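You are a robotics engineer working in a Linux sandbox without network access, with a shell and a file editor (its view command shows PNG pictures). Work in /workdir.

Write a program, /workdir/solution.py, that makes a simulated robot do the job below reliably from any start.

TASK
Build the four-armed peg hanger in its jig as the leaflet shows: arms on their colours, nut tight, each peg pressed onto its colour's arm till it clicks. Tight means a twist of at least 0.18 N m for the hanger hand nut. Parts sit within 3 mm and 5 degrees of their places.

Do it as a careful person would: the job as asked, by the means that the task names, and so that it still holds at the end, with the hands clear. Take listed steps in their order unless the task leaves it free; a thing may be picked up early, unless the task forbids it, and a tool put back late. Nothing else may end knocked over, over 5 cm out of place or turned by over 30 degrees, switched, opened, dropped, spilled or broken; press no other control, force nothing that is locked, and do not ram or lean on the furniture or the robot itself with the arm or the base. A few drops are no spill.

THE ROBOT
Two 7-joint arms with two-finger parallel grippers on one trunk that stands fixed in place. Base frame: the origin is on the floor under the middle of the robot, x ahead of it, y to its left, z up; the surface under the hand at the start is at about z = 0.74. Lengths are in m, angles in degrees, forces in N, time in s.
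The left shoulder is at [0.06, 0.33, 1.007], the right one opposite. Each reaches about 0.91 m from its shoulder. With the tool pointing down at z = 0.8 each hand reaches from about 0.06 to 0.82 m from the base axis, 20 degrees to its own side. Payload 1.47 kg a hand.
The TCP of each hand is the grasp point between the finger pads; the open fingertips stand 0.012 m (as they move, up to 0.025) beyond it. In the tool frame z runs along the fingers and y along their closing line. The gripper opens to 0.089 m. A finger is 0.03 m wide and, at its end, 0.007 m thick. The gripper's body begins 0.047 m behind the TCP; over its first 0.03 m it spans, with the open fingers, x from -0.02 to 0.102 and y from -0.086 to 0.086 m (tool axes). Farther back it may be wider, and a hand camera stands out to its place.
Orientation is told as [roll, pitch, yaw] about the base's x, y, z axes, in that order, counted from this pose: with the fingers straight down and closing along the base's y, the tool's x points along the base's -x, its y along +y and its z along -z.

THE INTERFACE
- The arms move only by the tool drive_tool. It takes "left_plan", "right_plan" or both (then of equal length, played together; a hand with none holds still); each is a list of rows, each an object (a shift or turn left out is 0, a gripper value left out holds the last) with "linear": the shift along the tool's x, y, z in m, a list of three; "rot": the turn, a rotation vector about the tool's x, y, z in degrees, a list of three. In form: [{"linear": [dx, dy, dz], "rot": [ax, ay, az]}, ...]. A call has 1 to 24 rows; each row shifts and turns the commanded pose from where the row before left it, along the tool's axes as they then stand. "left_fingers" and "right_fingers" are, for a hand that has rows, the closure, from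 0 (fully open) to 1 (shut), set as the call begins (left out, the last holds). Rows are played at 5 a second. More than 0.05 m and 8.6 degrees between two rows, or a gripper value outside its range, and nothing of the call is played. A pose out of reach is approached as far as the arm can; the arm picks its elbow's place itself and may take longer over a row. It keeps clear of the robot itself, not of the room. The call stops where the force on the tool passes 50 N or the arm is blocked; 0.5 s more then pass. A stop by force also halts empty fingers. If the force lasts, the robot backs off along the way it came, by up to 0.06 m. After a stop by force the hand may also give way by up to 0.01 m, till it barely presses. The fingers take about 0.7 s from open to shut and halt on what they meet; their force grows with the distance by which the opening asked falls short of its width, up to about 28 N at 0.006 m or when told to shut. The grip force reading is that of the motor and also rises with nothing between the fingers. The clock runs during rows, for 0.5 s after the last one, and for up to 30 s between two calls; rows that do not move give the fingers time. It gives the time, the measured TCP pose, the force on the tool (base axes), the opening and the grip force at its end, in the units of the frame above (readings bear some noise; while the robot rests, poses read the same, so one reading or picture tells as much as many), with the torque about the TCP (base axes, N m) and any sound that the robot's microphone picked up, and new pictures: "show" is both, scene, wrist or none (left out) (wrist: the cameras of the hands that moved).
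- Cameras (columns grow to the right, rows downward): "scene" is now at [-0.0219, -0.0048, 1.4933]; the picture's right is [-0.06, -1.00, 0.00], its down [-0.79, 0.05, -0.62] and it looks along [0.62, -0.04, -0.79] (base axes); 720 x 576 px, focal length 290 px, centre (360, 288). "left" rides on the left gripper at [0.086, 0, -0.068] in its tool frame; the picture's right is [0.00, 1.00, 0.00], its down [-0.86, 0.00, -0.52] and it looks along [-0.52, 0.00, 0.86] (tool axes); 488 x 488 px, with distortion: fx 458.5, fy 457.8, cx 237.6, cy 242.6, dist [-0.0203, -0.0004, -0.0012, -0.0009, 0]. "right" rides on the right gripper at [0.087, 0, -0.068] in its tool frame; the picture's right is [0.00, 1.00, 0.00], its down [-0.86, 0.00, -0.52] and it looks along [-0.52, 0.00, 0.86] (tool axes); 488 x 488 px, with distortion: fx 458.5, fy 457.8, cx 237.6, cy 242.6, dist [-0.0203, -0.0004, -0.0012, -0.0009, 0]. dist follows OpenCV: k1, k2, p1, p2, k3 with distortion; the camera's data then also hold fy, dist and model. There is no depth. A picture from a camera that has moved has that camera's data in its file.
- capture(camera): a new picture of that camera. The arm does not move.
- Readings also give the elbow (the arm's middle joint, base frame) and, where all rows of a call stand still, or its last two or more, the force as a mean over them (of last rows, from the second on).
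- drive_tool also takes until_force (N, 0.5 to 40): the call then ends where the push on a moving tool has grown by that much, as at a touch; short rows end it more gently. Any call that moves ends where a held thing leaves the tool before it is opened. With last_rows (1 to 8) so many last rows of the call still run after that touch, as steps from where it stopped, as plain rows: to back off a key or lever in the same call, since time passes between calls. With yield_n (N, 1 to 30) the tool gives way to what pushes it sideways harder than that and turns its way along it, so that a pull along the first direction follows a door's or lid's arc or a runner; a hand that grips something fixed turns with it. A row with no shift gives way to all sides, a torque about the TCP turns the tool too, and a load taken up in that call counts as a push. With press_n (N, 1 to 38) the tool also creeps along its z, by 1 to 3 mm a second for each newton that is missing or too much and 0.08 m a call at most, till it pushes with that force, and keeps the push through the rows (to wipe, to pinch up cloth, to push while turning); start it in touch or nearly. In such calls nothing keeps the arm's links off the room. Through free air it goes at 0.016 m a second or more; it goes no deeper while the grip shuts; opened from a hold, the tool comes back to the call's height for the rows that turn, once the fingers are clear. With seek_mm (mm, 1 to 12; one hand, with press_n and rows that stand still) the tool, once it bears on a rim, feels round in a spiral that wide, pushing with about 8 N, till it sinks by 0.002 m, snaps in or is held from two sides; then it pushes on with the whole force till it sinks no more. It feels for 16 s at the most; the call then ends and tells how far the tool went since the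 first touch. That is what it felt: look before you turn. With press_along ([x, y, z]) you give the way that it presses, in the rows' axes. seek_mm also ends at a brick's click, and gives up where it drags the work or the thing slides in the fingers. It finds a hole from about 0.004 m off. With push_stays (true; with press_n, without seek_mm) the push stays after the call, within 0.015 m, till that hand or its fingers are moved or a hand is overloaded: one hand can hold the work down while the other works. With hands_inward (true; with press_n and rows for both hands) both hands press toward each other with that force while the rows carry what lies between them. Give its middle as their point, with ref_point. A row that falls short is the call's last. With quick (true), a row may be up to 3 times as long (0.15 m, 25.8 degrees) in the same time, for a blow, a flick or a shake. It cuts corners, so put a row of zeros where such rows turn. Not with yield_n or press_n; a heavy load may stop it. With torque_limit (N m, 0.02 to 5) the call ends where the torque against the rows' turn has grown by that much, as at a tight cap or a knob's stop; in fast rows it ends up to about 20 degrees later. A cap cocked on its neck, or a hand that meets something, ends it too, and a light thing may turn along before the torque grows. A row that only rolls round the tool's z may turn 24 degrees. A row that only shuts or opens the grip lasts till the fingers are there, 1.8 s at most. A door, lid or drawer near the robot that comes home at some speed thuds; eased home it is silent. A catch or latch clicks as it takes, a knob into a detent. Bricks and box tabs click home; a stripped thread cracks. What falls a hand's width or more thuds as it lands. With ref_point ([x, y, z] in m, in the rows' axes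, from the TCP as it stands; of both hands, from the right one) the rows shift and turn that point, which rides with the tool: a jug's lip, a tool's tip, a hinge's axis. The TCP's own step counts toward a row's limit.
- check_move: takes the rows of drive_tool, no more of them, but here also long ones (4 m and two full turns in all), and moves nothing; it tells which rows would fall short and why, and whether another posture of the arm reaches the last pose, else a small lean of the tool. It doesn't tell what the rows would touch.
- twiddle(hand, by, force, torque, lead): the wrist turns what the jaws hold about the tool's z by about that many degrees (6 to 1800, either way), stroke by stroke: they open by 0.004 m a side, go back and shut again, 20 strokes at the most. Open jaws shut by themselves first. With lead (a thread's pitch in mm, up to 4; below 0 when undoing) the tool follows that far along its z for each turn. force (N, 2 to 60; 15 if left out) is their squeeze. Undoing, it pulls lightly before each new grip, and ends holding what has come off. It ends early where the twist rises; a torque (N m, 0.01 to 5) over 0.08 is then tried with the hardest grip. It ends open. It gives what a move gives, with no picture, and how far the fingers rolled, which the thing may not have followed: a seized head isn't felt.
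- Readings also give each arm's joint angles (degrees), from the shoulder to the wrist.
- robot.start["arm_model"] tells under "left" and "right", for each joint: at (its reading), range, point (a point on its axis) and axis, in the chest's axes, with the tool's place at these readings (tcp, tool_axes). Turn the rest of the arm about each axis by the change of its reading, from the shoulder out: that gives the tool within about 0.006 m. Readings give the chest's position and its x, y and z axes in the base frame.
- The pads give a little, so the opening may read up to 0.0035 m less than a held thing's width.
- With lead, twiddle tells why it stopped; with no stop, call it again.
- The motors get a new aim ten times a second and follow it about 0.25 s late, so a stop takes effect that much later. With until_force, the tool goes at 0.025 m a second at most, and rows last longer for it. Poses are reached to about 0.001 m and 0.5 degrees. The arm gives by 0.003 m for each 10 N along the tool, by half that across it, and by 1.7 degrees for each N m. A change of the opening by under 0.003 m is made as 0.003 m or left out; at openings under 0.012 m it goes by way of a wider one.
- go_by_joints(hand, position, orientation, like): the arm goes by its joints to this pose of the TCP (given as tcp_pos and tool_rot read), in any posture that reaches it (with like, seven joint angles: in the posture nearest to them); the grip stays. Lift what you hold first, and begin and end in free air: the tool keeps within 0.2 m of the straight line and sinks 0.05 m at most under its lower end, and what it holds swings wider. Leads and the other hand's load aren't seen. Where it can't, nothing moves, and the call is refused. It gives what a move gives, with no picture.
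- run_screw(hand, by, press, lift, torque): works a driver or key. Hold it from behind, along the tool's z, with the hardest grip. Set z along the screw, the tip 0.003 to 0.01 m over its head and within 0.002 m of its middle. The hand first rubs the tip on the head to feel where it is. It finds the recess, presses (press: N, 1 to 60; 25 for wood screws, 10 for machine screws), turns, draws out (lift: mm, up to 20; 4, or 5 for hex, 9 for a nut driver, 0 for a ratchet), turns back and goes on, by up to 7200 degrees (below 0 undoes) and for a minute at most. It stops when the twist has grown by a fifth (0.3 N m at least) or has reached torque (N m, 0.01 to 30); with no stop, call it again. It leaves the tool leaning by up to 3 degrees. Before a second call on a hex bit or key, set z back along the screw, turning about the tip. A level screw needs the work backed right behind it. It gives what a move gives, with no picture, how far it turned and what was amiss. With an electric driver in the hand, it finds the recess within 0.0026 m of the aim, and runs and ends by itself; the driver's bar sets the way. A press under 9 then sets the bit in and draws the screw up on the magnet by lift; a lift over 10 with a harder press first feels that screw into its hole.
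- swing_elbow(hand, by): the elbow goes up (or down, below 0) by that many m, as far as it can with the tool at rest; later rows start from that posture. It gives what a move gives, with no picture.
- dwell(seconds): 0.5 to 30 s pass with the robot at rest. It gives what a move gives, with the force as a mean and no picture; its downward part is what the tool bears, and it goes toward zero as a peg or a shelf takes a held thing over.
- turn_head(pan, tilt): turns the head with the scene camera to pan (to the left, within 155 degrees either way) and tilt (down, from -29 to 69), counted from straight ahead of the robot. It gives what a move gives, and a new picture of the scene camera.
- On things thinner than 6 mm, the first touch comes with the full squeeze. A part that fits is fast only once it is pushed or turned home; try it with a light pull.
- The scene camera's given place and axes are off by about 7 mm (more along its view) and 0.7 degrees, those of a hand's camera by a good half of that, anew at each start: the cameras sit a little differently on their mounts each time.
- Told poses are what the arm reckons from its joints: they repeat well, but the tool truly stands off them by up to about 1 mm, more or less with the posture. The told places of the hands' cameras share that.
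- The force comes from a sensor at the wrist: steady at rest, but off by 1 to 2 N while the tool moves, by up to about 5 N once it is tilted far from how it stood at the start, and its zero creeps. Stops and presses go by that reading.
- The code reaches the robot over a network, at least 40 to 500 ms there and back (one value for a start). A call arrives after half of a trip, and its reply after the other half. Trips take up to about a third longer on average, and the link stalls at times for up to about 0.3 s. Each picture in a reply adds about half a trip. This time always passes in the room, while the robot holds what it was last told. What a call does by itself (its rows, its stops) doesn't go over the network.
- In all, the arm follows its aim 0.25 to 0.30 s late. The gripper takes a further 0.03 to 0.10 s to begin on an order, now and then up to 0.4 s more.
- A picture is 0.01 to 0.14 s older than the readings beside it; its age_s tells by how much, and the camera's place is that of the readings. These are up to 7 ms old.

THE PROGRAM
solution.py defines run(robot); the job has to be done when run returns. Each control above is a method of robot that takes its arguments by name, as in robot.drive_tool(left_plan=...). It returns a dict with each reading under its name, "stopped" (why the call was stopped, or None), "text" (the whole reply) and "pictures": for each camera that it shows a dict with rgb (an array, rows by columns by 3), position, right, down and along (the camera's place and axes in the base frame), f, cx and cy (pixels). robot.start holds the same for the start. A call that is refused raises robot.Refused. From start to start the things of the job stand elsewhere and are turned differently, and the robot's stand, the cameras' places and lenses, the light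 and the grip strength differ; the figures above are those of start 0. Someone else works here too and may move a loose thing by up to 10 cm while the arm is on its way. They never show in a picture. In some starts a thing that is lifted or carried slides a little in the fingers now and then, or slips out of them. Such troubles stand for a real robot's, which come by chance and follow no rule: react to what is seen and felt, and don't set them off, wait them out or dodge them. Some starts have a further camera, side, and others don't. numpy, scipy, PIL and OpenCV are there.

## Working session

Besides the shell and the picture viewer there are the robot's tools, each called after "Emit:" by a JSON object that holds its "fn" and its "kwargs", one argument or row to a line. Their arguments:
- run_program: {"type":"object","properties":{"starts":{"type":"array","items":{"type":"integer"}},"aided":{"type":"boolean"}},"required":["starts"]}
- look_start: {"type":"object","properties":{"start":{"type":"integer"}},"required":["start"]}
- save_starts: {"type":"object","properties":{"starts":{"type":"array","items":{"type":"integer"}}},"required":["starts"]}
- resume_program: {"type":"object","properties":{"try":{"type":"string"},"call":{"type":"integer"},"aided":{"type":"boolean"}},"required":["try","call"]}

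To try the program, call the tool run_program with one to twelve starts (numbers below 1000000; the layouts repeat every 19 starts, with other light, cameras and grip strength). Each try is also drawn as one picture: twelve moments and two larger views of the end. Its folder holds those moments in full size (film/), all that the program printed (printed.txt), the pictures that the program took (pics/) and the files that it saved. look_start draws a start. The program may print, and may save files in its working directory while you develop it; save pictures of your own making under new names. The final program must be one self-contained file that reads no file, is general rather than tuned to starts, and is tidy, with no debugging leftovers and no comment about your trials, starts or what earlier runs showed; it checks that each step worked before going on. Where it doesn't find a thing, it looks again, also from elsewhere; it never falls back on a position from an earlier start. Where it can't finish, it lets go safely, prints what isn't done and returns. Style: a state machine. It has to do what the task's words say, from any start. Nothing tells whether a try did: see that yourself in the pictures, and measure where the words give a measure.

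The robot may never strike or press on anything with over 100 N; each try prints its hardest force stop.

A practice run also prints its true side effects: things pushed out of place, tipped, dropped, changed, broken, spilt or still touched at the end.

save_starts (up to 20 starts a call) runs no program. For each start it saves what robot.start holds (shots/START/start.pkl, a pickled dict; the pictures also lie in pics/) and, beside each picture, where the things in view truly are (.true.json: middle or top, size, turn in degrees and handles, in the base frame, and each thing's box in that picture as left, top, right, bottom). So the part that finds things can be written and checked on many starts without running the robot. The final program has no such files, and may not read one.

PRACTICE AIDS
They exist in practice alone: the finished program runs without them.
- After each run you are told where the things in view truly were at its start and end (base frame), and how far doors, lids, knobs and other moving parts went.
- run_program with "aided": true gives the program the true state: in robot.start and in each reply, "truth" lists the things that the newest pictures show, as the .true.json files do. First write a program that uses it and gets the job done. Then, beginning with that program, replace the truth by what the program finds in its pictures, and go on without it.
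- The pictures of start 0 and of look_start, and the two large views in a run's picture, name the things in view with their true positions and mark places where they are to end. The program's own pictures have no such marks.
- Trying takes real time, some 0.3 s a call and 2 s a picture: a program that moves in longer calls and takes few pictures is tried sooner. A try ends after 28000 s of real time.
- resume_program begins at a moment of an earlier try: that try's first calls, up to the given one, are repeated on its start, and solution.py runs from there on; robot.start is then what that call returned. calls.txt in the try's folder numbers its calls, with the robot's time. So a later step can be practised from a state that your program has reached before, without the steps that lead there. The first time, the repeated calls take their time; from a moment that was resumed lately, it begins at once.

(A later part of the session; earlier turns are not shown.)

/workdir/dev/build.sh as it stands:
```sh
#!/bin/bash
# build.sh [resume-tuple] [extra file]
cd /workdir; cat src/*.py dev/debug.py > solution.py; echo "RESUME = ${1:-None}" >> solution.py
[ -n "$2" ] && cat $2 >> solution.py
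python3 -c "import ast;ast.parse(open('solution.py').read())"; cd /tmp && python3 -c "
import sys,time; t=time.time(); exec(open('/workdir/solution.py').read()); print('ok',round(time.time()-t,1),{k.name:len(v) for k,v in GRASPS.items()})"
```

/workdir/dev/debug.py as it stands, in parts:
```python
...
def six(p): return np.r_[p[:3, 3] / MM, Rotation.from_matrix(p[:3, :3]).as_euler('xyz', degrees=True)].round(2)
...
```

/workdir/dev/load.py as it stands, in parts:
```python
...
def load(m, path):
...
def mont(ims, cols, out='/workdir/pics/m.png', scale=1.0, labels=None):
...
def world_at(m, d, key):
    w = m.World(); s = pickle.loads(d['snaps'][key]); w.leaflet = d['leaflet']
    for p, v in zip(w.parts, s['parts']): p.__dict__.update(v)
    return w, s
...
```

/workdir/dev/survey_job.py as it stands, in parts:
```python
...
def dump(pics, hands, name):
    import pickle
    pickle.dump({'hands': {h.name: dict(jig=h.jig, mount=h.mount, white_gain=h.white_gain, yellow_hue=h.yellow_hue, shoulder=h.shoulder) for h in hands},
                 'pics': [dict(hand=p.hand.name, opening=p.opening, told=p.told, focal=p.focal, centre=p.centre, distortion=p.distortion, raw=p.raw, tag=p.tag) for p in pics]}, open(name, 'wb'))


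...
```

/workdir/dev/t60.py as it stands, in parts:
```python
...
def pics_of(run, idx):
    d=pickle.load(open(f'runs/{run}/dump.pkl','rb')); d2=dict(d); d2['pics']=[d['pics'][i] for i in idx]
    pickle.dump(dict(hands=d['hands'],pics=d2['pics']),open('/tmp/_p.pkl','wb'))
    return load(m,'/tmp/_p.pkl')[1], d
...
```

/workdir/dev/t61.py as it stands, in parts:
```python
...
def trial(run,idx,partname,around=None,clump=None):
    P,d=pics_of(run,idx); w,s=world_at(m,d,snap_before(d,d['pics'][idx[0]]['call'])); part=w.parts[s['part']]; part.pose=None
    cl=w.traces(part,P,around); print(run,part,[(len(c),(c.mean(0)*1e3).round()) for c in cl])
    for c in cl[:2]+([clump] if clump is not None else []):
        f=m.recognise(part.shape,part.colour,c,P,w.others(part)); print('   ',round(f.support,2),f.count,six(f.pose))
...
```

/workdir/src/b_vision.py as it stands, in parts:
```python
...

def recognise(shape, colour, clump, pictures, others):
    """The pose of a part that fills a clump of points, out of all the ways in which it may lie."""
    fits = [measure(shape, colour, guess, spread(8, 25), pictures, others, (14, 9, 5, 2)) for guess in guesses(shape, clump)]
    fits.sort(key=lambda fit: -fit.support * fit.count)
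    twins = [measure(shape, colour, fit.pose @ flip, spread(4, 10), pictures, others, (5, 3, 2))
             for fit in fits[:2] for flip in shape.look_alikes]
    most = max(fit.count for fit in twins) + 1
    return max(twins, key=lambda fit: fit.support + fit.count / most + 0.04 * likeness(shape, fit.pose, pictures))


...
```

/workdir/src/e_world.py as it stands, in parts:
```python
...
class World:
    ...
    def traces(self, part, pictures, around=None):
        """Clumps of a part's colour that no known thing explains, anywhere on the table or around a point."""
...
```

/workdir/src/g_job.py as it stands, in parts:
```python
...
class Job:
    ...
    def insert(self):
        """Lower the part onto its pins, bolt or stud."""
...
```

```bash
cd /workdir && sed -i "s/part=w.parts\[s\['part'\]\]; part.pose=None/part=w.plate; part.pose=None; [setattr(a,'pose',a.pose if a.pose is not None else m.arm_seat(a.colour)) for a in w.arms.values()]/" dev/t61.py && python3 dev/t61.py | tail -12
cat > dev/t62.py <<'E'
# regression: plate found in the overview pictures, old vs new
import sys,glob; sys.path.insert(0,'dev')
from t60 import *
for run in sorted(glob.glob('runs/02[68]_*')):
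    run=run[5:]; d=pickle.load(open(f'runs/{run}/dump.pkl','rb'))
    idx=[i for i,p in enumerate(d['pics']) if p['tag']=='survey' and p['told'][2,3]>1.05]
    P,d=pics_of(run,idx); k=min(k for k in d['snaps'] if k[1]=='next_step'); w,s=world_at(m,d,k); true=w.plate.pose
    for p in w.parts[4:6]: p.pose=None
    cl=w.traces(w.plate,P); print(run[4:],len(idx),None if true is None else six(true)[:2].round(),[(len(c),(c.mean(0)*1e3).round().tolist()) for c in cl])
E
python3 dev/t62.py
```

```text
028_start121 white clamp plate [(732, array([-19.,  27., -72.], dtype=float32)), (237, array([ 3., 67., 16.], dtype=float32))]
    0.4 30 [ -7.9   13.04 -69.83 164.36 -20.09 162.31]
    0.85 169 [ 1.19 51.53 10.08  4.34 -0.43 -5.29]
    0.33 13 [  0.52   1.89   7.5   24.83  -0.45 -38.57]
028_start114 white clamp plate []
    1.0 409 [ 63.65 125.31 -54.09 -45.19  -0.44  57.41]
028_start116 white clamp plate []
    0.28 20 [  4.02  -1.2    5.81  -3.22  -1.86 -39.31]
028_start123 white clamp plate []
    0.29 16 [  0.01   0.88   8.46 -20.57  -3.47 -44.1 ]
028_start127 white clamp plate []
    0.3 28 [ -3.52  -3.74   5.51  21.67  -0.17 -44.9 ]
start100 12 [ 97. 360.] [(2266, [95.0, 363.0, -76.0])]Traceback (most recent call last):
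  File "/workdir/dev/t62.py", line 5, in <module>
    run=run[5:]; d=pickle.load(open(f'runs/{run}/dump.pkl','rb'))
                               ~~~~^^^^^^^^^^^^^^^^^^^^^^^^^^^^^
FileNotFoundError: [Errno 2] No such file or directory: 'runs/026_start102/dump.pkl'
```

```bash
cd /workdir && sed -i "s#glob.glob('runs/02\[68\]_\*')#[p[:-9] for p in glob.glob('runs/02[368]_*/dump.pkl')]#" dev/t62.py && python3 dev/t62.py 2>&1 | cut -c1-150
```

```text
start76 12 [132. 335.] [(2420, [132.0, 332.0, -77.0])]
start80 12 [-100.  383.] [(2065, [-102.0, 380.0, -79.0])]
start81 12 [ 97. 360.] [(2447, [95.0, 359.0, -76.0])]
start82 12 [140. 366.] [(2561, [139.0, 367.0, -80.0])]
start83 12 [ 35. 341.] [(2249, [33.0, 337.0, -74.0])]
start84 12 [ -6. 386.] [(1374, [-20.0, 389.0, -80.0])]
start86 12 [134. 329.] [(1604, [147.0, 332.0, -80.0])]
start87 12 [128. 377.] [(2559, [129.0, 378.0, -80.0])]
start88 12 [104. 380.] [(1477, [107.0, 383.0, -77.0])]
start89 12 [ 16. 391.] [(2048, [10.0, 390.0, -82.0])]
start90 12 [ 74. 391.] [(2333, [72.0, 390.0, -82.0])]
start93 12 [101. 347.] [(2273, [97.0, 343.0, -75.0])]
start100 12 [ 97. 360.] [(2266, [95.0, 363.0, -76.0])]
start103 12 [ -5. 386.] [(2403, [-7.0, 385.0, -81.0])]
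start105 12 [134. 328.] [(2434, [134.0, 326.0, -78.0])]
start107 12 [104. 380.] [(1318, [105.0, 385.0, -77.0])]
start109 12 [ 74. 391.] [(2238, [72.0, 389.0, -82.0])]
start113 12 [-116.  378.] [(2609, [-116.0, 379.0, -79.0])]
start95 12 [131. 335.] [(2424, [132.0, 333.0, -77.0])]
start97 12 [ -2. 385.] [(2293, [-2.0, 383.0, -81.0])]
start114 12 [132. 335.] [(1871, [141.0, 336.0, -78.0])]
start115 12 [154. 352.] [(2236, [151.0, 352.0, -81.0])]
start116 12 [ -1. 385.] [(2390, [-3.0, 383.0, -80.0])]
start118 12 [-100.  382.] [(2047, [-103.0, 380.0, -79.0])]
start121 12 [ 35. 341.] [(2249, [33.0, 337.0, -74.0])]
start123 12 [ 64. 391.] [(2228, [62.0, 389.0, -82.0])]
start127 12 [ 16. 392.] [(1678, [4.0, 391.0, -82.0])]
start132 12 [-116.  377.] [(2524, [-115.0, 378.0, -79.0]), (41, [-114.0, 321.0, -23.0])]
```

```bash
cd /workdir && cp -r src /tmp/src_029 && dev/build.sh ""
```

```text
ok 1.6 {'arm': 6060, 'clamp plate': 96, 'nut': 816, 'peg': 166}
```

Emit:
{"fn": "run_program", "kwargs": {
  "starts": [136,138,139,141,143,144,145,147]
}}

```text
start 136: the program ran to its end; ended at 1184 s after 777 calls; force stops 0; side effects: none; picture: runs/029_start136/film.png
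truly, at the start (base frame, m): pink hanger arm middle [0.571, -0.265, 0.762], turned 0.0 degrees; yellow hanger arm middle [0.571, 0.15, 0.762], turned 0.0 degrees; blue hanger arm middle [0.671, 0.027, 0.759], turned -102.0 degrees; green hanger arm middle [0.5, -0.147, 0.762], turned -167.0 degrees; hanger clamp plate middle [0.635, 0.348, 0.761], turned 30.0 degrees; hanger hand nut middle [0.351, -0.401, 0.756], turned 27.0 degrees; pink hanger peg middle [0.449, -0.273, 0.782], turned 0.0 degrees; pink hanger peg middle [0.449, 0.155, 0.782], turned 0.0 degrees; pink hanger peg middle [0.391, -0.331, 0.782], turned 0.0 degrees; yellow hanger peg middle [0.391, 0.213, 0.782], turned 0.0 degrees; yellow hanger peg middle [0.391, -0.215, 0.782], turned 0.0 degrees; yellow hanger peg middle [0.449, 0.271, 0.782], turned 0.0 degrees; blue hanger peg middle [0.449, 0.213, 0.782], turned 0.0 degrees; blue hanger peg middle [0.391, 0.271, 0.782], turned 0.0 degrees; blue hanger peg middle [0.449, -0.215, 0.782], turned 0.0 degrees; green hanger peg middle [0.391, -0.273, 0.782], turned 0.0 degrees
truly, at the end (base frame, m): pink hanger arm middle [0.574, -0.092, 0.847], turned -45.0 degrees; yellow hanger arm middle [0.575, 0.033, 0.847], turned 45.0 degrees; blue hanger arm middle [0.449, 0.033, 0.847], turned 135.0 degrees; green hanger arm middle [0.45, -0.092, 0.847], turned -135.0 degrees; hanger clamp plate middle [0.512, -0.03, 0.856], turned -104.0 degrees; hanger hand nut middle [0.511, -0.029, 0.871], turned 96.0 degrees; pink hanger peg middle [0.592, -0.11, 0.877], turned -46.0 degrees; pink hanger peg middle [0.564, -0.082, 0.877], turned -45.0 degrees; pink hanger peg middle [0.62, -0.138, 0.877], turned -45.0 degrees; yellow hanger peg middle [0.593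, 0.051, 0.877], turned 45.0 degrees; yellow hanger peg middle [0.621, 0.08, 0.877], turned 45.0 degrees; yellow hanger peg middle [0.564, 0.023, 0.877], turned 45.0 degrees; blue hanger peg middle [0.431, 0.051, 0.877], turned -46.0 degrees; blue hanger peg middle [0.403, 0.08, 0.877], turned -46.0 degrees; blue hanger peg middle [0.46, 0.023, 0.877], turned -44.0 degrees; green hanger peg middle [0.432, -0.11, 0.877], turned 45.0 degrees
blue arm: it does not go down
orange nut: it left the fingers
pink peg: it does not click
The hanger is built.

start 138: the program ran to its end; ended at 1095 s after 705 calls; force stops 0; side effects: none; picture: runs/029_start138/film.png
truly, at the start (base frame, m): pink hanger arm middle [0.571, -0.265, 0.762], turned 0.0 degrees; yellow hanger arm middle [0.571, 0.15, 0.762], turned 0.0 degrees; blue hanger arm middle [0.6, 0.208, 0.762], turned 2.0 degrees; green hanger arm middle [0.607, -0.169, 0.762], turned -23.0 degrees; hanger clamp plate middle [0.607, 0.33, 0.761], turned 0.0 degrees; hanger hand nut middle [0.478, -0.4, 0.762], turned 132.0 degrees; pink hanger peg middle [0.449, -0.273, 0.782], turned 0.0 degrees; pink hanger peg middle [0.449, 0.155, 0.782], turned 0.0 degrees; pink hanger peg middle [0.391, -0.331, 0.782], turned 0.0 degrees; yellow hanger peg middle [0.391, 0.213, 0.782], turned 0.0 degrees; yellow hanger peg middle [0.391, -0.215, 0.782], turned 0.0 degrees; yellow hanger peg middle [0.449, 0.271, 0.782], turned 0.0 degrees; blue hanger peg middle [0.449, 0.213, 0.782], turned 0.0 degrees; blue hanger peg middle [0.391, 0.271, 0.782], turned 0.0 degrees; blue hanger peg middle [0.449, -0.215, 0.782], turned 0.0 degrees; green hanger peg middle [0.391, -0.273, 0.782], turned 0.0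 degrees
truly, at the end (base frame, m): pink hanger arm middle [0.574, -0.093, 0.847], turned -45.0 degrees; yellow hanger arm middle [0.574, 0.033, 0.847], turned 45.0 degrees; blue hanger arm middle [0.45, 0.033, 0.847], turned 134.0 degrees; green hanger arm middle [0.449, -0.092, 0.847], turned -135.0 degrees; hanger clamp plate middle [0.512, -0.03, 0.856], turned -64.0 degrees; hanger hand nut middle [0.511, -0.03, 0.871], turned 134.0 degrees; pink hanger peg middle [0.593, -0.111, 0.877], turned -45.0 degrees; pink hanger peg middle [0.564, -0.083, 0.877], turned -45.0 degrees; pink hanger peg middle [0.621, -0.139, 0.877], turned -46.0 degrees; blue hanger peg middle [0.432, 0.051, 0.877], turned -46.0 degrees; blue hanger peg middle [0.404, 0.08, 0.877], turned -45.0 degrees; blue hanger peg middle [0.46, 0.023, 0.877], turned 135.0 degrees; green hanger peg middle [0.431, -0.11, 0.877], turned 45.0 degrees; green hanger peg middle [0.403, -0.138, 0.877], turned -135.0 degrees; green hanger peg middle [0.459, -0.082, 0.877], turned 44.0 degrees
yellow peg: it does not click
blue peg: it does not click
green peg: it does not click
The hanger is built.

start 139: the program ran to its end; ended at 1307 s after 824 calls; force stops 0; side effects: none; picture: runs/029_start139/film.png
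truly, at the start (base frame, m): pink hanger arm middle [0.571, -0.315, 0.762], turned 0.0 degrees; yellow hanger arm middle [0.571, 0.1, 0.762], turned 0.0 degrees; blue hanger arm middle [0.571, 0.155, 0.762], turned 0.0 degrees; green hanger arm middle [0.571, -0.26, 0.762], turned 0.0 degrees; hanger clamp plate middle [0.651, 0.286, 0.761], turned -21.0 degrees; hanger hand nut middle [0.608, -0.432, 0.762], turned 10.0 degrees; pink hanger peg middle [0.449, -0.323, 0.782], turned 0.0 degrees; pink hanger peg middle [0.449, 0.105, 0.782], turned 0.0 degrees; pink hanger peg middle [0.391, -0.381, 0.782], turned 0.0 degrees; yellow hanger peg middle [0.391, 0.163, 0.782], turned 0.0 degrees; yellow hanger peg middle [0.391, -0.265, 0.782], turned 0.0 degrees; yellow hanger peg middle [0.449, 0.221, 0.782], turned 0.0 degrees; blue hanger peg middle [0.449, 0.163, 0.782], turned 0.0 degrees; blue hanger peg middle [0.391, 0.221, 0.782], turned 0.0 degrees; blue hanger peg middle [0.449, -0.265, 0.782], turned 0.0 degrees; green hanger peg middle [0.391, -0.323, 0.782], turned 0.0 degrees
truly, at the end (base frame, m): pink hanger arm middle [0.574, -0.143, 0.847], turned -45.0 degrees; yellow hanger arm middle [0.575, -0.018, 0.847], turned 45.0 degrees; blue hanger arm middle [0.45, -0.017, 0.847], turned 134.0 degrees; green hanger arm middle [0.449, -0.142, 0.847], turned -135.0 degrees; hanger clamp plate middle [0.511, -0.08, 0.856], turned 60.0 degrees; hanger hand nut middle [0.512, -0.08, 0.871], turned 10.0 degrees; pink hanger peg middle [0.564, -0.133, 0.877], turned -45.0 degrees; pink hanger peg middle [0.62, -0.189, 0.877], turned -45.0 degrees; pink hanger peg middle [0.592, -0.161, 0.877], turned -46.0 degrees; yellow hanger peg middle [0.593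, 0.0, 0.877], turned 45.0 degrees; yellow hanger peg middle [0.621, 0.028, 0.877], turned 44.0 degrees; yellow hanger peg middle [0.564, -0.028, 0.877], turned 45.0 degrees; blue hanger peg middle [0.432, 0.001, 0.877], turned -45.0 degrees; blue hanger peg middle [0.404, 0.03, 0.877], turned -45.0 degrees; blue hanger peg middle [0.46, -0.028, 0.877], turned 135.0 degrees; green hanger peg middle [0.431, -0.16, 0.877], turned 45.0 degrees
green arm: it is not where it was
orange nut: it left the fingers
blue peg: it does not click
blue peg: it does not click
blue peg: it does not click
green peg: it does not click
green peg: it does not click
green peg: it does not click
The hanger is built.

start 141: the program ran to its end; ended at 1192 s after 752 calls; force stops 0; side effects: none; picture: runs/029_start141/film.png
truly, at the start (base frame, m): pink hanger arm middle [0.717, -0.306, 0.762], turned 168.0 degrees; yellow hanger arm middle [0.671, 0.1, 0.762], turned 0.0 degrees; blue hanger arm middle [0.671, 0.155, 0.762], turned 0.0 degrees; green hanger arm middle [0.748, -0.162, 0.762], turned 84.0 degrees; hanger clamp plate middle [0.606, 0.308, 0.759], turned 84.0 degrees; hanger hand nut middle [0.598, -0.382, 0.762], turned -32.0 degrees; pink hanger peg middle [0.549, -0.323, 0.782], turned 0.0 degrees; pink hanger peg middle [0.549, 0.105, 0.782], turned 0.0 degrees; pink hanger peg middle [0.491, -0.381, 0.782], turned 0.0 degrees; yellow hanger peg middle [0.491, 0.163, 0.782], turned 0.0 degrees; yellow hanger peg middle [0.491, -0.265, 0.782], turned 0.0 degrees; yellow hanger peg middle [0.549, 0.221, 0.782], turned 0.0 degrees; blue hanger peg middle [0.549, 0.163, 0.782], turned 0.0 degrees; blue hanger peg middle [0.491, 0.221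, 0.782], turned 0.0 degrees; blue hanger peg middle [0.549, -0.265, 0.782], turned 0.0 degrees; green hanger peg middle [0.491, -0.323, 0.782], turned 0.0 degrees
truly, at the end (base frame, m): pink hanger arm middle [0.675, -0.142, 0.847], turned -44.0 degrees; yellow hanger arm middle [0.673, -0.017, 0.847], turned 45.0 degrees; blue hanger arm middle [0.548, -0.018, 0.847], turned 135.0 degrees; green hanger arm middle [0.549, -0.142, 0.847], turned -135.0 degrees; hanger clamp plate middle [0.611, -0.081, 0.856], turned -59.0 degrees; hanger hand nut middle [0.611, -0.08, 0.871], turned -35.0 degrees; pink hanger peg middle [0.664, -0.132, 0.877], turned -45.0 degrees; pink hanger peg middle [0.721, -0.188, 0.877], turned -45.0 degrees; pink hanger peg middle [0.693, -0.16, 0.877], turned -45.0 degrees; yellow hanger peg middle [0.691, 0.001, 0.877], turned -134.0 degrees; yellow hanger peg middle [0.719, 0.03, 0.877], turned 46.0 degrees; yellow hanger peg middle [0.663, -0.027, 0.877], turned -135.0 degrees; blue hanger peg middle [0.53, 0.0, 0.877], turned -44.0 degrees; blue hanger peg middle [0.502, 0.028, 0.877], turned -45.0 degrees; blue hanger peg middle [0.559, -0.028, 0.877], turned -44.0 degrees; green hanger peg middle [0.531, -0.16, 0.877], turned 45.0 degrees
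green arm: it left the fingers
yellow arm: it left the fingers
The hanger is built.

start 143: the program ran to its end; ended at 1606 s after 855 calls; force stops 0; side effects: none; picture: runs/029_start143/film.png
truly, at the start (base frame, m): pink hanger arm middle [0.671, -0.265, 0.762], turned 0.0 degrees; yellow hanger arm middle [0.793, 0.006, 0.747], turned 93.0 degrees; blue hanger arm middle [0.671, 0.205, 0.762], turned 0.0 degrees; green hanger arm middle [0.625, -0.163, 0.762], turned 57.0 degrees; hanger clamp plate middle [0.745, 0.299, 0.761], turned -62.0 degrees; hanger hand nut middle [0.737, -0.37, 0.762], turned 82.0 degrees; pink hanger peg middle [0.549, -0.273, 0.782], turned 0.0 degrees; pink hanger peg middle [0.549, 0.155, 0.782], turned 0.0 degrees; pink hanger peg middle [0.491, -0.331, 0.782], turned 0.0 degrees; yellow hanger peg middle [0.491, 0.213, 0.782], turned 0.0 degrees; yellow hanger peg middle [0.491, -0.215, 0.782], turned 0.0 degrees; yellow hanger peg middle [0.549, 0.271, 0.782], turned 0.0 degrees; blue hanger peg middle [0.549, 0.213, 0.782], turned 0.0 degrees; blue hanger peg middle [0.491, 0.271, 0.782], turned 0.0 degrees; blue hanger peg middle [0.549, -0.215, 0.782], turned 0.0 degrees; green hanger peg middle [0.491, -0.273, 0.782], turned 0.0 degrees
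truly, at the end (base frame, m): pink hanger arm middle [0.674, -0.093, 0.847], turned -45.0 degrees; yellow hanger arm middle [0.674, 0.032, 0.847], turned 44.0 degrees; blue hanger arm middle [0.549, 0.033, 0.847], turned 134.0 degrees; green hanger arm middle [0.549, -0.092, 0.847], turned -135.0 degrees; hanger clamp plate middle [0.611, -0.03, 0.856], turned -18.0 degrees; hanger hand nut middle [0.611, -0.03, 0.871], turned 136.0 degrees; pink hanger peg middle [0.663, -0.082, 0.877], turned -47.0 degrees; pink hanger peg middle [0.692, -0.111, 0.877], turned -45.0 degrees; pink hanger peg middle [0.72, -0.139, 0.877], turned 135.0 degrees; yellow hanger peg middle [0.692, 0.05, 0.877], turned -135.0 degrees; yellow hanger peg middle [0.721, 0.078, 0.877], turned 45.0 degrees; yellow hanger peg middle [0.664, 0.022, 0.877], turned -135.0 degrees; blue hanger peg middle [0.532, 0.052, 0.877], turned -45.0 degrees; blue hanger peg middle [0.504, 0.08, 0.877], turned -46.0 degrees; blue hanger peg middle [0.56, 0.023, 0.877], turned 135.0 degrees; green hanger peg middle [0.531, -0.11, 0.877], turned 45.0 degrees
yellow arm: it left the fingers
white clamp plate: it does not go down
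pink peg: it does not click
green peg: it does not click
green peg: it does not click
The hanger is built.

start 144: the program ran to its end; ended at 1484 s after 851 calls; force stops 0; side effects: none; picture: runs/029_start144/film.png
truly, at the start (base frame, m): pink hanger arm middle [0.621, -0.215, 0.762], turned 0.0 degrees; yellow hanger arm middle [0.621, 0.2, 0.762], turned 0.0 degrees; blue hanger arm middle [0.621, 0.255, 0.762], turned 0.0 degrees; green hanger arm middle [0.621, -0.16, 0.762], turned 0.0 degrees; hanger clamp plate middle [0.688, 0.397, 0.761], turned 94.0 degrees; hanger hand nut middle [0.61, -0.332, 0.762], turned 135.0 degrees; pink hanger peg middle [0.499, -0.223, 0.782], turned 0.0 degrees; pink hanger peg middle [0.499, 0.205, 0.782], turned 0.0 degrees; pink hanger peg middle [0.441, -0.281, 0.782], turned 0.0 degrees; yellow hanger peg middle [0.441, 0.263, 0.782], turned 0.0 degrees; yellow hanger peg middle [0.441, -0.165, 0.782], turned 0.0 degrees; yellow hanger peg middle [0.499, 0.321, 0.782], turned 0.0 degrees; blue hanger peg middle [0.499, 0.263, 0.782], turned 0.0 degrees; blue hanger peg middle [0.441, 0.321, 0.782], turned 0.0 degrees; blue hanger peg middle [0.499, -0.165, 0.782], turned 0.0 degrees; green hanger peg middle [0.441, -0.223, 0.782], turned 0.0 degrees
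truly, at the end (base frame, m): pink hanger arm middle [0.624, -0.043, 0.847], turned -45.0 degrees; yellow hanger arm middle [0.624, 0.083, 0.847], turned 45.0 degrees; blue hanger arm middle [0.5, 0.082, 0.847], turned 135.0 degrees; green hanger arm middle [0.5, -0.043, 0.847], turned -135.0 degrees; hanger clamp plate middle [0.562, 0.02, 0.856], turned -31.0 degrees; hanger hand nut middle [0.562, 0.02, 0.871], turned -68.0 degrees; pink hanger peg middle [0.642, -0.061, 0.877], turned -45.0 degrees; pink hanger peg middle [0.614, -0.033, 0.877], turned -46.0 degrees; pink hanger peg middle [0.67, -0.09, 0.877], turned -44.0 degrees; yellow hanger peg middle [0.67, 0.13, 0.877], turned -135.0 degrees; yellow hanger peg middle [0.642, 0.101, 0.877], turned 45.0 degrees; yellow hanger peg middle [0.614, 0.073, 0.877], turned 47.0 degrees; blue hanger peg middle [0.482, 0.1, 0.877], turned -45.0 degrees; blue hanger peg middle [0.453, 0.129, 0.877], turned -45.0 degrees; blue hanger peg middle [0.51, 0.072, 0.877], turned -45.0 degrees; green hanger peg middle [0.482, -0.061, 0.877], turned 45.0 degrees
yellow peg: it left the fingers
yellow peg: it left the fingers
The hanger is built.

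start 145: the program ran to its end; ended at 1138 s after 690 calls; force stops 0; side effects: none; picture: runs/029_start145/film.png
truly, at the start (base frame, m): pink hanger arm middle [0.548, -0.281, 0.762], turned 177.0 degrees; yellow hanger arm middle [0.585, 0.155, 0.747], turned 95.0 degrees; blue hanger arm middle [0.493, 0.154, 0.762], turned -122.0 degrees; green hanger arm middle [0.281, 0.008, 0.762], turned -147.0 degrees; hanger clamp plate middle [0.515, 0.352, 0.761], turned 103.0 degrees; hanger hand nut middle [0.438, -0.385, 0.762], turned -100.0 degrees; pink hanger peg middle [0.349, -0.273, 0.782], turned 0.0 degrees; pink hanger peg middle [0.349, 0.155, 0.782], turned 0.0 degrees; pink hanger peg middle [0.291, -0.331, 0.782], turned 0.0 degrees; yellow hanger peg middle [0.291, 0.213, 0.782], turned 0.0 degrees; yellow hanger peg middle [0.291, -0.215, 0.782], turned 0.0 degrees; yellow hanger peg middle [0.349, 0.271, 0.782], turned 0.0 degrees; blue hanger peg middle [0.349, 0.213, 0.782], turned 0.0 degrees; blue hanger peg middle [0.291, 0.271, 0.782], turned 0.0 degrees; blue hanger peg middle [0.349, -0.215, 0.782], turned 0.0 degrees; green hanger peg middle [0.291, -0.273, 0.782], turned 0.0 degrees
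truly, at the end (base frame, m): pink hanger arm middle [0.474, -0.092, 0.847], turned -45.0 degrees; yellow hanger arm middle [0.474, 0.034, 0.847], turned 45.0 degrees; blue hanger arm middle [0.349, 0.033, 0.847], turned 135.0 degrees; green hanger arm middle [0.349, -0.091, 0.847], turned -135.0 degrees; hanger clamp plate middle [0.412, -0.029, 0.856], turned -67.0 degrees; hanger hand nut middle [0.411, -0.029, 0.871], turned 157.0 degrees; pink hanger peg middle [0.492, -0.11, 0.877], turned -45.0 degrees; pink hanger peg middle [0.464, -0.082, 0.877], turned -45.0 degrees; pink hanger peg middle [0.521, -0.138, 0.877], turned -44.0 degrees; yellow hanger peg middle [0.492, 0.052, 0.877], turned 46.0 degrees; yellow hanger peg middle [0.52, 0.08, 0.877], turned 45.0 degrees; yellow hanger peg middle [0.464, 0.023, 0.877], turned 46.0 degrees; blue hanger peg middle [0.331, 0.051, 0.877], turned -45.0 degrees; blue hanger peg middle [0.303, 0.079, 0.877], turned -45.0 degrees; blue hanger peg middle [0.359, 0.023, 0.877], turned 136.0 degrees; green hanger peg middle [0.331, -0.11, 0.877], turned 45.0 degrees
The hanger is built.

start 147: the program ran to its end; ended at 1226 s after 693 calls; force stops 2, the hardest at 50 N; side effects: none; picture: runs/029_start147/film.png
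truly, at the start (base frame, m): pink hanger arm middle [0.692, -0.326, 0.762], turned -178.0 degrees; yellow hanger arm middle [0.621, 0.1, 0.762], turned 0.0 degrees; blue hanger arm middle [0.621, 0.155, 0.762], turned 0.0 degrees; green hanger arm middle [0.621, -0.26, 0.762], turned 0.0 degrees; hanger clamp plate middle [0.635, 0.313, 0.758], turned 168.0 degrees; hanger hand nut middle [0.521, -0.473, 0.755], turned 67.0 degrees; pink hanger peg middle [0.499, -0.323, 0.782], turned 0.0 degrees; pink hanger peg middle [0.499, 0.105, 0.782], turned 0.0 degrees; pink hanger peg middle [0.441, -0.381, 0.782], turned 0.0 degrees; yellow hanger peg middle [0.441, 0.163, 0.782], turned 0.0 degrees; yellow hanger peg middle [0.441, -0.265, 0.782], turned 0.0 degrees; yellow hanger peg middle [0.499, 0.221, 0.782], turned 0.0 degrees; blue hanger peg middle [0.499, 0.163, 0.782], turned 0.0 degrees; blue hanger peg middle [0.441, 0.221, 0.782], turned 0.0 degrees; blue hanger peg middle [0.499, -0.265, 0.782], turned 0.0 degrees; green hanger peg middle [0.441, -0.323, 0.782], turned 0.0 degrees
truly, at the end (base frame, m): pink hanger arm middle [0.625, -0.143, 0.847], turned -44.0 degrees; yellow hanger arm middle [0.624, -0.017, 0.847], turned 46.0 degrees; blue hanger arm middle [0.5, -0.018, 0.847], turned 135.0 degrees; green hanger arm middle [0.499, -0.142, 0.847], turned -135.0 degrees; hanger clamp plate middle [0.562, -0.081, 0.856], turned 20.0 degrees; hanger hand nut middle [0.562, -0.08, 0.871], turned 27.0 degrees; pink hanger peg middle [0.614, -0.133, 0.877], turned -45.0 degrees; pink hanger peg middle [0.671, -0.189, 0.877], turned -44.0 degrees; pink hanger peg middle [0.643, -0.161, 0.877], turned -44.0 degrees; yellow hanger peg middle [0.642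, 0.001, 0.877], turned 47.0 degrees; yellow hanger peg middle [0.669, 0.03, 0.877], turned 45.0 degrees; yellow hanger peg middle [0.614, -0.027, 0.877], turned 47.0 degrees; blue hanger peg middle [0.481, 0.0, 0.877], turned -45.0 degrees; blue hanger peg middle [0.453, 0.029, 0.877], turned -45.0 degrees; blue hanger peg middle [0.51, -0.028, 0.877], turned 135.0 degrees; green hanger peg middle [0.481, -0.16, 0.877], turned 44.0 degrees
blue arm: it is not where it was
The hanger is built.
```

```bash
cd /workdir && cat dev/forces.py | head -30; python3 dev/forces.py runs/029_* 2>&1 | cut -c1-200 | head -30; grep -n "force on the tool\|blocked\|leant" runs/029_*/log.txt | cut -c1-330 | head
```

```text
import re,sys
for run in sys.argv[1:]:
    st=''
    for l in open(f'runs/{run}/log.txt'):
        if l.startswith('STATE'): st=l.strip()
        f=re.search(r' F \[([^\]]*)\]',l)
        if f and not re.search('press_home|tighten|straighten',st):
            v=[float(x) for x in f.group(1).split(',')]
            if sum(x*x for x in v)**.5>6.5 or 'passed its limit' in l or 'blocked' in l: print(run,st,'|',re.sub(' +',' ',l.strip())[:190])
Traceback (most recent call last):
  File "/workdir/dev/forces.py", line 4, in <module>
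    for l in open(f'runs/{run}/log.txt'):
             ~~~~^^^^^^^^^^^^^^^^^^^^^^^
FileNotFoundError: [Errno 2] No such file or directory: 'runs/runs/029_start136/log.txt'
runs/029_start147/log.txt:510:    #330 t687.8 r 3  [0.6134, -0.1332, 0.9014]  F [-0.2, 0.1, 1.8] T [0.01, 0.15, 0.0] w 0.012 27.3 heard: snap | stopped in row 3 (right hand): the force on the tool passed its limit at 50 N (the readings are from after the stop); the commanded pose is now the measured one
runs/029_start147/log.txt:655:    #422 t823.6 l 3  [0.614, -0.0281, 0.9039]  F [-0.2, 0.0, 1.0] T [-0.01, 0.01, 0.0] w 0.012 28.2 heard: snap | stopped in row 3 (left hand): the force on the tool passed its limit at 50 N (the readings are from after the stop); the commanded pose is now the measured one
```

View /workdir/runs/029_start138/film.png

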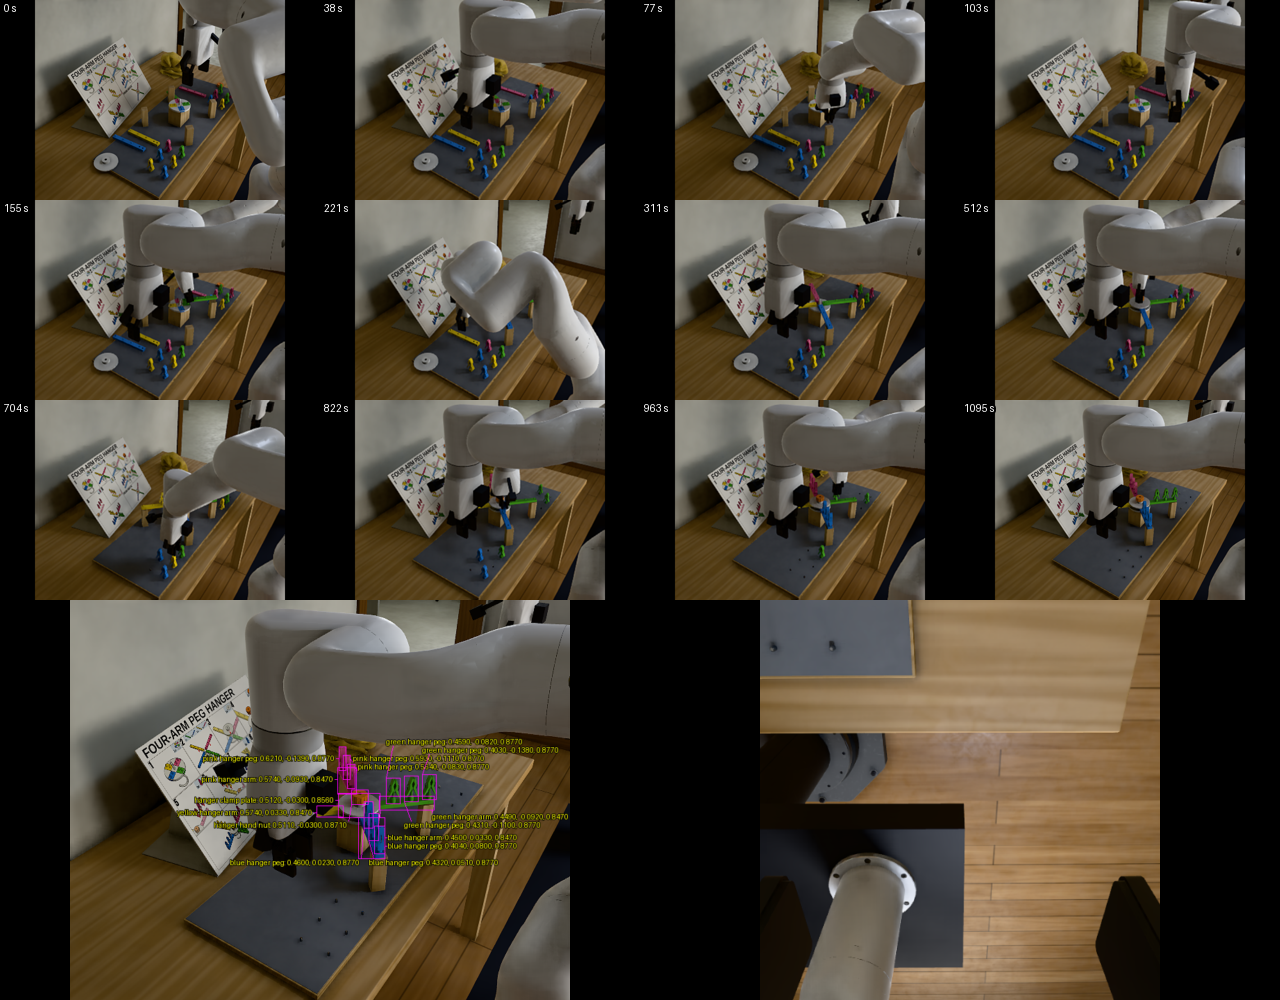

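```bash
cd /workdir && sed -n '501,511p;646,656p' runs/029_start147/log.txt | sed 's/T \[[^]]*\]//; s/  */ /g' | cut -c1-140; cat > dev/ends.py <<'E'
import sys,glob,json; sys.path.insert(0,'dev')
from load import *
ims=[];lab=[]
for run in sorted(glob.glob(f'runs/{sys.argv[1]}_*')):
    pics=sorted(glob.glob(run+'/pics/*.png'),key=lambda p:int(os.path.basename(p).split('_')[0]))
    im=cv2.imread(pics[-int(sys.argv[2]) if len(sys.argv)>2 else -1])[...,::-1]; ims.append(im[30:430,44:444]); lab.append(run.split('start')[1])
mont(ims,4,labels=lab,scale=0.8)
E
python3 dev/ends.py 029; python3 dev/forces.py $(cd runs; ls -d 029_*) | cut -c1-170 | head -12; grep -h "OFF" runs/029_*/log.txt | tr '\n' ' ' | sed 's/np.float64//g'
```

```text
STATE press_home #322 pink peg
 short [-0.06 -0.55 6.45 -0.1 0.2 -0.21] seat [ 52.07 -52.29 10. 0. 0. -43.95]
 #323 t678.2 r 3 [0.6136, -0.1331, 0.9086] [0.2, -0.3, 135.9] F [-1.9, 0.1, 5.0] w 0.012 27.8 
 #324 t679.5 r 3 [0.6134, -0.1331, 0.9079] [0.1, -0.1, 135.9] F [-1.8, -0.4, 8.9] w 0.012 28.1 
 #325 t680.9 r 3 [0.6134, -0.1332, 0.9075] [-0.1, -0.2, 135.9] F [-3.2, 0.1, 13.6] w 0.012 27.9 
 #326 t682.4 r 3 [0.6132, -0.1331, 0.9072] [-0.4, 0.1, 135.9] F [-2.6, -0.5, 17.1] w 0.012 27.6 
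 #327 t683.8 r 3 [0.6137, -0.1332, 0.9069] [-0.1, -0.4, 135.9] F [-0.7, 0.5, 21.0] w 0.012 27.8 
 #328 t685.2 r 3 [0.6133, -0.1334, 0.9056] [-0.5, -0.2, 136.0] F [-0.2, 0.9, 24.8] w 0.012 27.8 
 #329 t686.6 r 3 [0.6135, -0.1331, 0.9052] [-0.2, -0.1, 136.0] F [-1.4, 0.9, 28.7] w 0.012 28.1 
 #330 t687.8 r 3 [0.6134, -0.1332, 0.9014] F [-0.2, 0.1, 1.8] w 0.012 27.3 heard: snap | stopped in row 3 (right hand): the force on the too
 #331 t689.2 r 3 [0.6136, -0.133, 0.9014] F [0.5, -0.7, 1.1] w 0.012 27.7 
STATE press_home #414 yellow peg
 short [ 0.15 -0.61 5.87 0.04 -0.09 -0.07] seat [52.23 52.42 10. 0. 0. 45.71]
 #415 t813.8 l 3 [0.6142, -0.0284, 0.9109] [0.0, 0.1, -134.3] F [-1.5, 1.0, 5.2] w 0.012 28.3 
 #416 t815.2 l 3 [0.614, -0.0279, 0.9101] [0.4, -0.1, -134.3] F [-0.7, 0.0, 8.2] w 0.012 28.0 
 #417 t816.6 l 3 [0.6145, -0.0282, 0.9094] [0.0, -0.1, -134.2] F [-2.2, 1.1, 12.6] w 0.012 28.1 
 #418 t818.0 l 3 [0.6144, -0.0282, 0.9091] [0.2, 0.0, -134.1] F [-2.6, 1.9, 17.4] w 0.012 27.8 
 #419 t819.4 l 3 [0.6139, -0.0281, 0.9089] [0.6, 0.0, -134.1] F [-2.3, 1.3, 21.1] w 0.012 28.0 
 #420 t820.8 l 3 [0.6143, -0.0286, 0.9074] [0.0, 0.1, -134.6] F [-2.6, 2.0, 25.2] w 0.012 28.2 
 #421 t822.3 l 3 [0.614, -0.0284, 0.9071] [0.4, 0.2, -134.5] F [-1.2, 0.9, 27.5] w 0.012 27.9 
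 #422 t823.6 l 3 [0.614, -0.0281, 0.9039] F [-0.2, 0.0, 1.0] w 0.012 28.2 heard: snap | stopped in row 3 (left hand): the force on the tool 
 #423 t825.0 l 3 [0.614, -0.0281, 0.9039] F [-0.3, 0.1, 0.6] w 0.012 28.1 
  OFF [(0.5), (0.8), (0.1), (2.9)]   OFF [(0.1), (1.1), (0.2), (0.2)]   OFF [(0.5), (1.8), (0.0), (0.6)]   OFF [(0.2), (1.6), (0.3), (2.0)]   OFF [(1.3), (1.8), (0.1), (0.4)]   OFF [(0.3), (2.8), (1.0), (1.5)]   OFF [(1.2), (1.0), (0.1), (1.7)]   OFF [(2.3), (0.1), (0.6), (1.9)]   OFF [(1.2), (1.7), (1.2), (0.2)]   OFF [(1.5), (1.5), (0.2), (2.6)]   OFF [(1.7), (0.3), (0.5), (0.7)]   OFF [(0.6), (3.6), (0.6), (1.3)]   OFF [(1.8), (0.9), (0.4), (1.5)]   OFF [(1.4), (0.6), (0.1), (1.0)] 
```

View /workdir/pics/m.png

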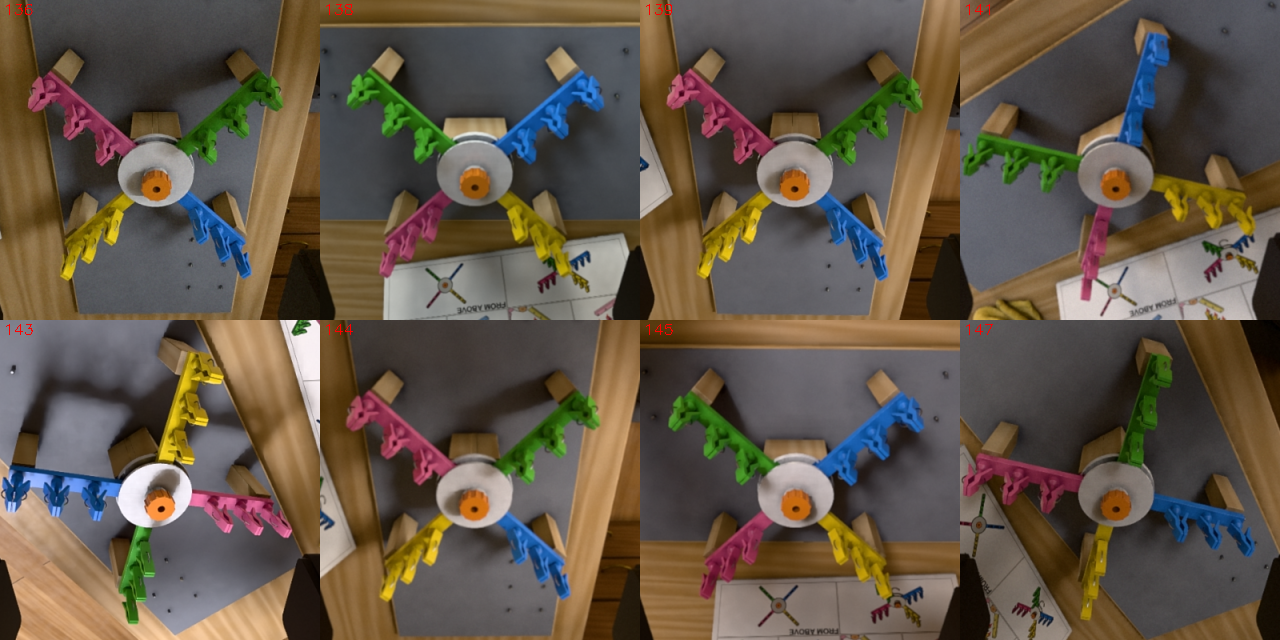

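```bash
cd /workdir && for X in 136 139 141 143 144; do echo == $X; grep "STATE\|TROUBLE\|recognise\|  way" runs/029_start$X/log.txt | sed 's/  */ /g; s/pics \[[^]]*\]//; s/clump .* sup/sup/' | cut -c1-110 | awk '/TROUBLE Dropped/{f=1; print prev} f&&!/next_step|recover|STATE plan/{print} /STATE insert/{f=0} {prev=$0}' | sed 's/STATE //; s/ recognise//' | tr '\n' ';' | cut -c1-1100; echo; done
```

```text
== 136
set_down #293 orange nut;TROUBLE Dropped it left the fingers;search #296 orange nut; orange nut  sup 1.00 n 189 pose [-109.17 -372.17 -70.33 89.95 -3.73 159.67];pick #309 orange nut;deliver #318 orange nut;set_down #318 orange nut;examine #328 orange nut; orange nut  sup 1.00 n 235 pose [ 60.28 -239.84 -84.89 0.25 -0.69 19.57];pick #335 orange nut;deliver #345 orange nut;insert #348 orange nut;

== 139
deliver #290 orange nut;TROUBLE Dropped it left the fingers;search #293 orange nut; orange nut  sup 1.00 n 240 pose [ 86.76 -311.7 -84.92 0.95 -0.48 6.02];pick #306 orange nut;deliver #314 orange nut;insert #316 orange nut;

== 141
pick #79 green arm;TROUBLE Dropped it left the fingers;search #90 green arm; green arm  sup 0.98 n 573 pose [136. -82.79 -86.94 -4.68 0.45 83.98];pick #104 green arm;deliver #116 green arm;set_down #116 green arm;examine #125 green arm; green arm  sup 0.97 n 650 pose [ -30.31 -119.98 -85.38 0.71 -0.01 120.2 ];pick #133 green arm;deliver #142 green arm;insert #144 green arm;pick #185 yellow arm;TROUBLE Dropped it left the fingers;search #196 yellow arm; yellow arm  sup 0.99 n 658 pose [ 59.99 180.46 -85.33 2.26 -0.02 0.23];pick #211 yellow arm;deliver #220 yellow arm;insert #222 yellow arm;

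== 143
set_down #212 yellow arm;TROUBLE Dropped it left the fingers;search #215 yellow arm; yellow arm  sup 0.07 n 43 pose [ 266.02 -391.91 -91.92 5.87 0.82 13.59]; yellow arm  sup 0.06 n 39 pose [ 235.16 -353.8 -84.71 124.8 4.56 -150.98]; yellow arm  sup 0.98 n 611 pose [ 94.55 -244.05 -76.93 90.52 0.05 114.42];pick #235 yellow arm;deliver #244 yellow arm;set_down #244 yellow arm;examine #254 yellow arm; yellow arm  sup 0.99 n 657 pose [ 60.68 -210.89 -85.99 1.82 -0.05 150.13];pick #263 yellow arm;deliver #279 yellow arm;insert #281 yellow arm;

== 144
deliver #409 yellow peg;TROUBLE Dropped it left the fingers;search #412 yellow peg; yellow peg  sup 0.92 n 216 pose [ -83.14 212. -84.94 0.16 0.16 -170.14];pick #426 yellow peg;deliver #435 yellow peg;deliver #435 yellow peg;TROUBLE Dropped it left the fingers;search #438 yellow peg; yellow peg  sup 0.95 n 331 pose [-57.72 201.05 -78.7 90. -0.52 147.19];pick #451 yellow peg;deliver #464 yellow peg;insert #466 yellow peg;
```

```bash
cd /workdir && dev/build.sh "" dev/exp_drop2.py
```

```text
ok 1.9 {'arm': 6060, 'clamp plate': 96, 'nut': 816, 'peg': 166}
```

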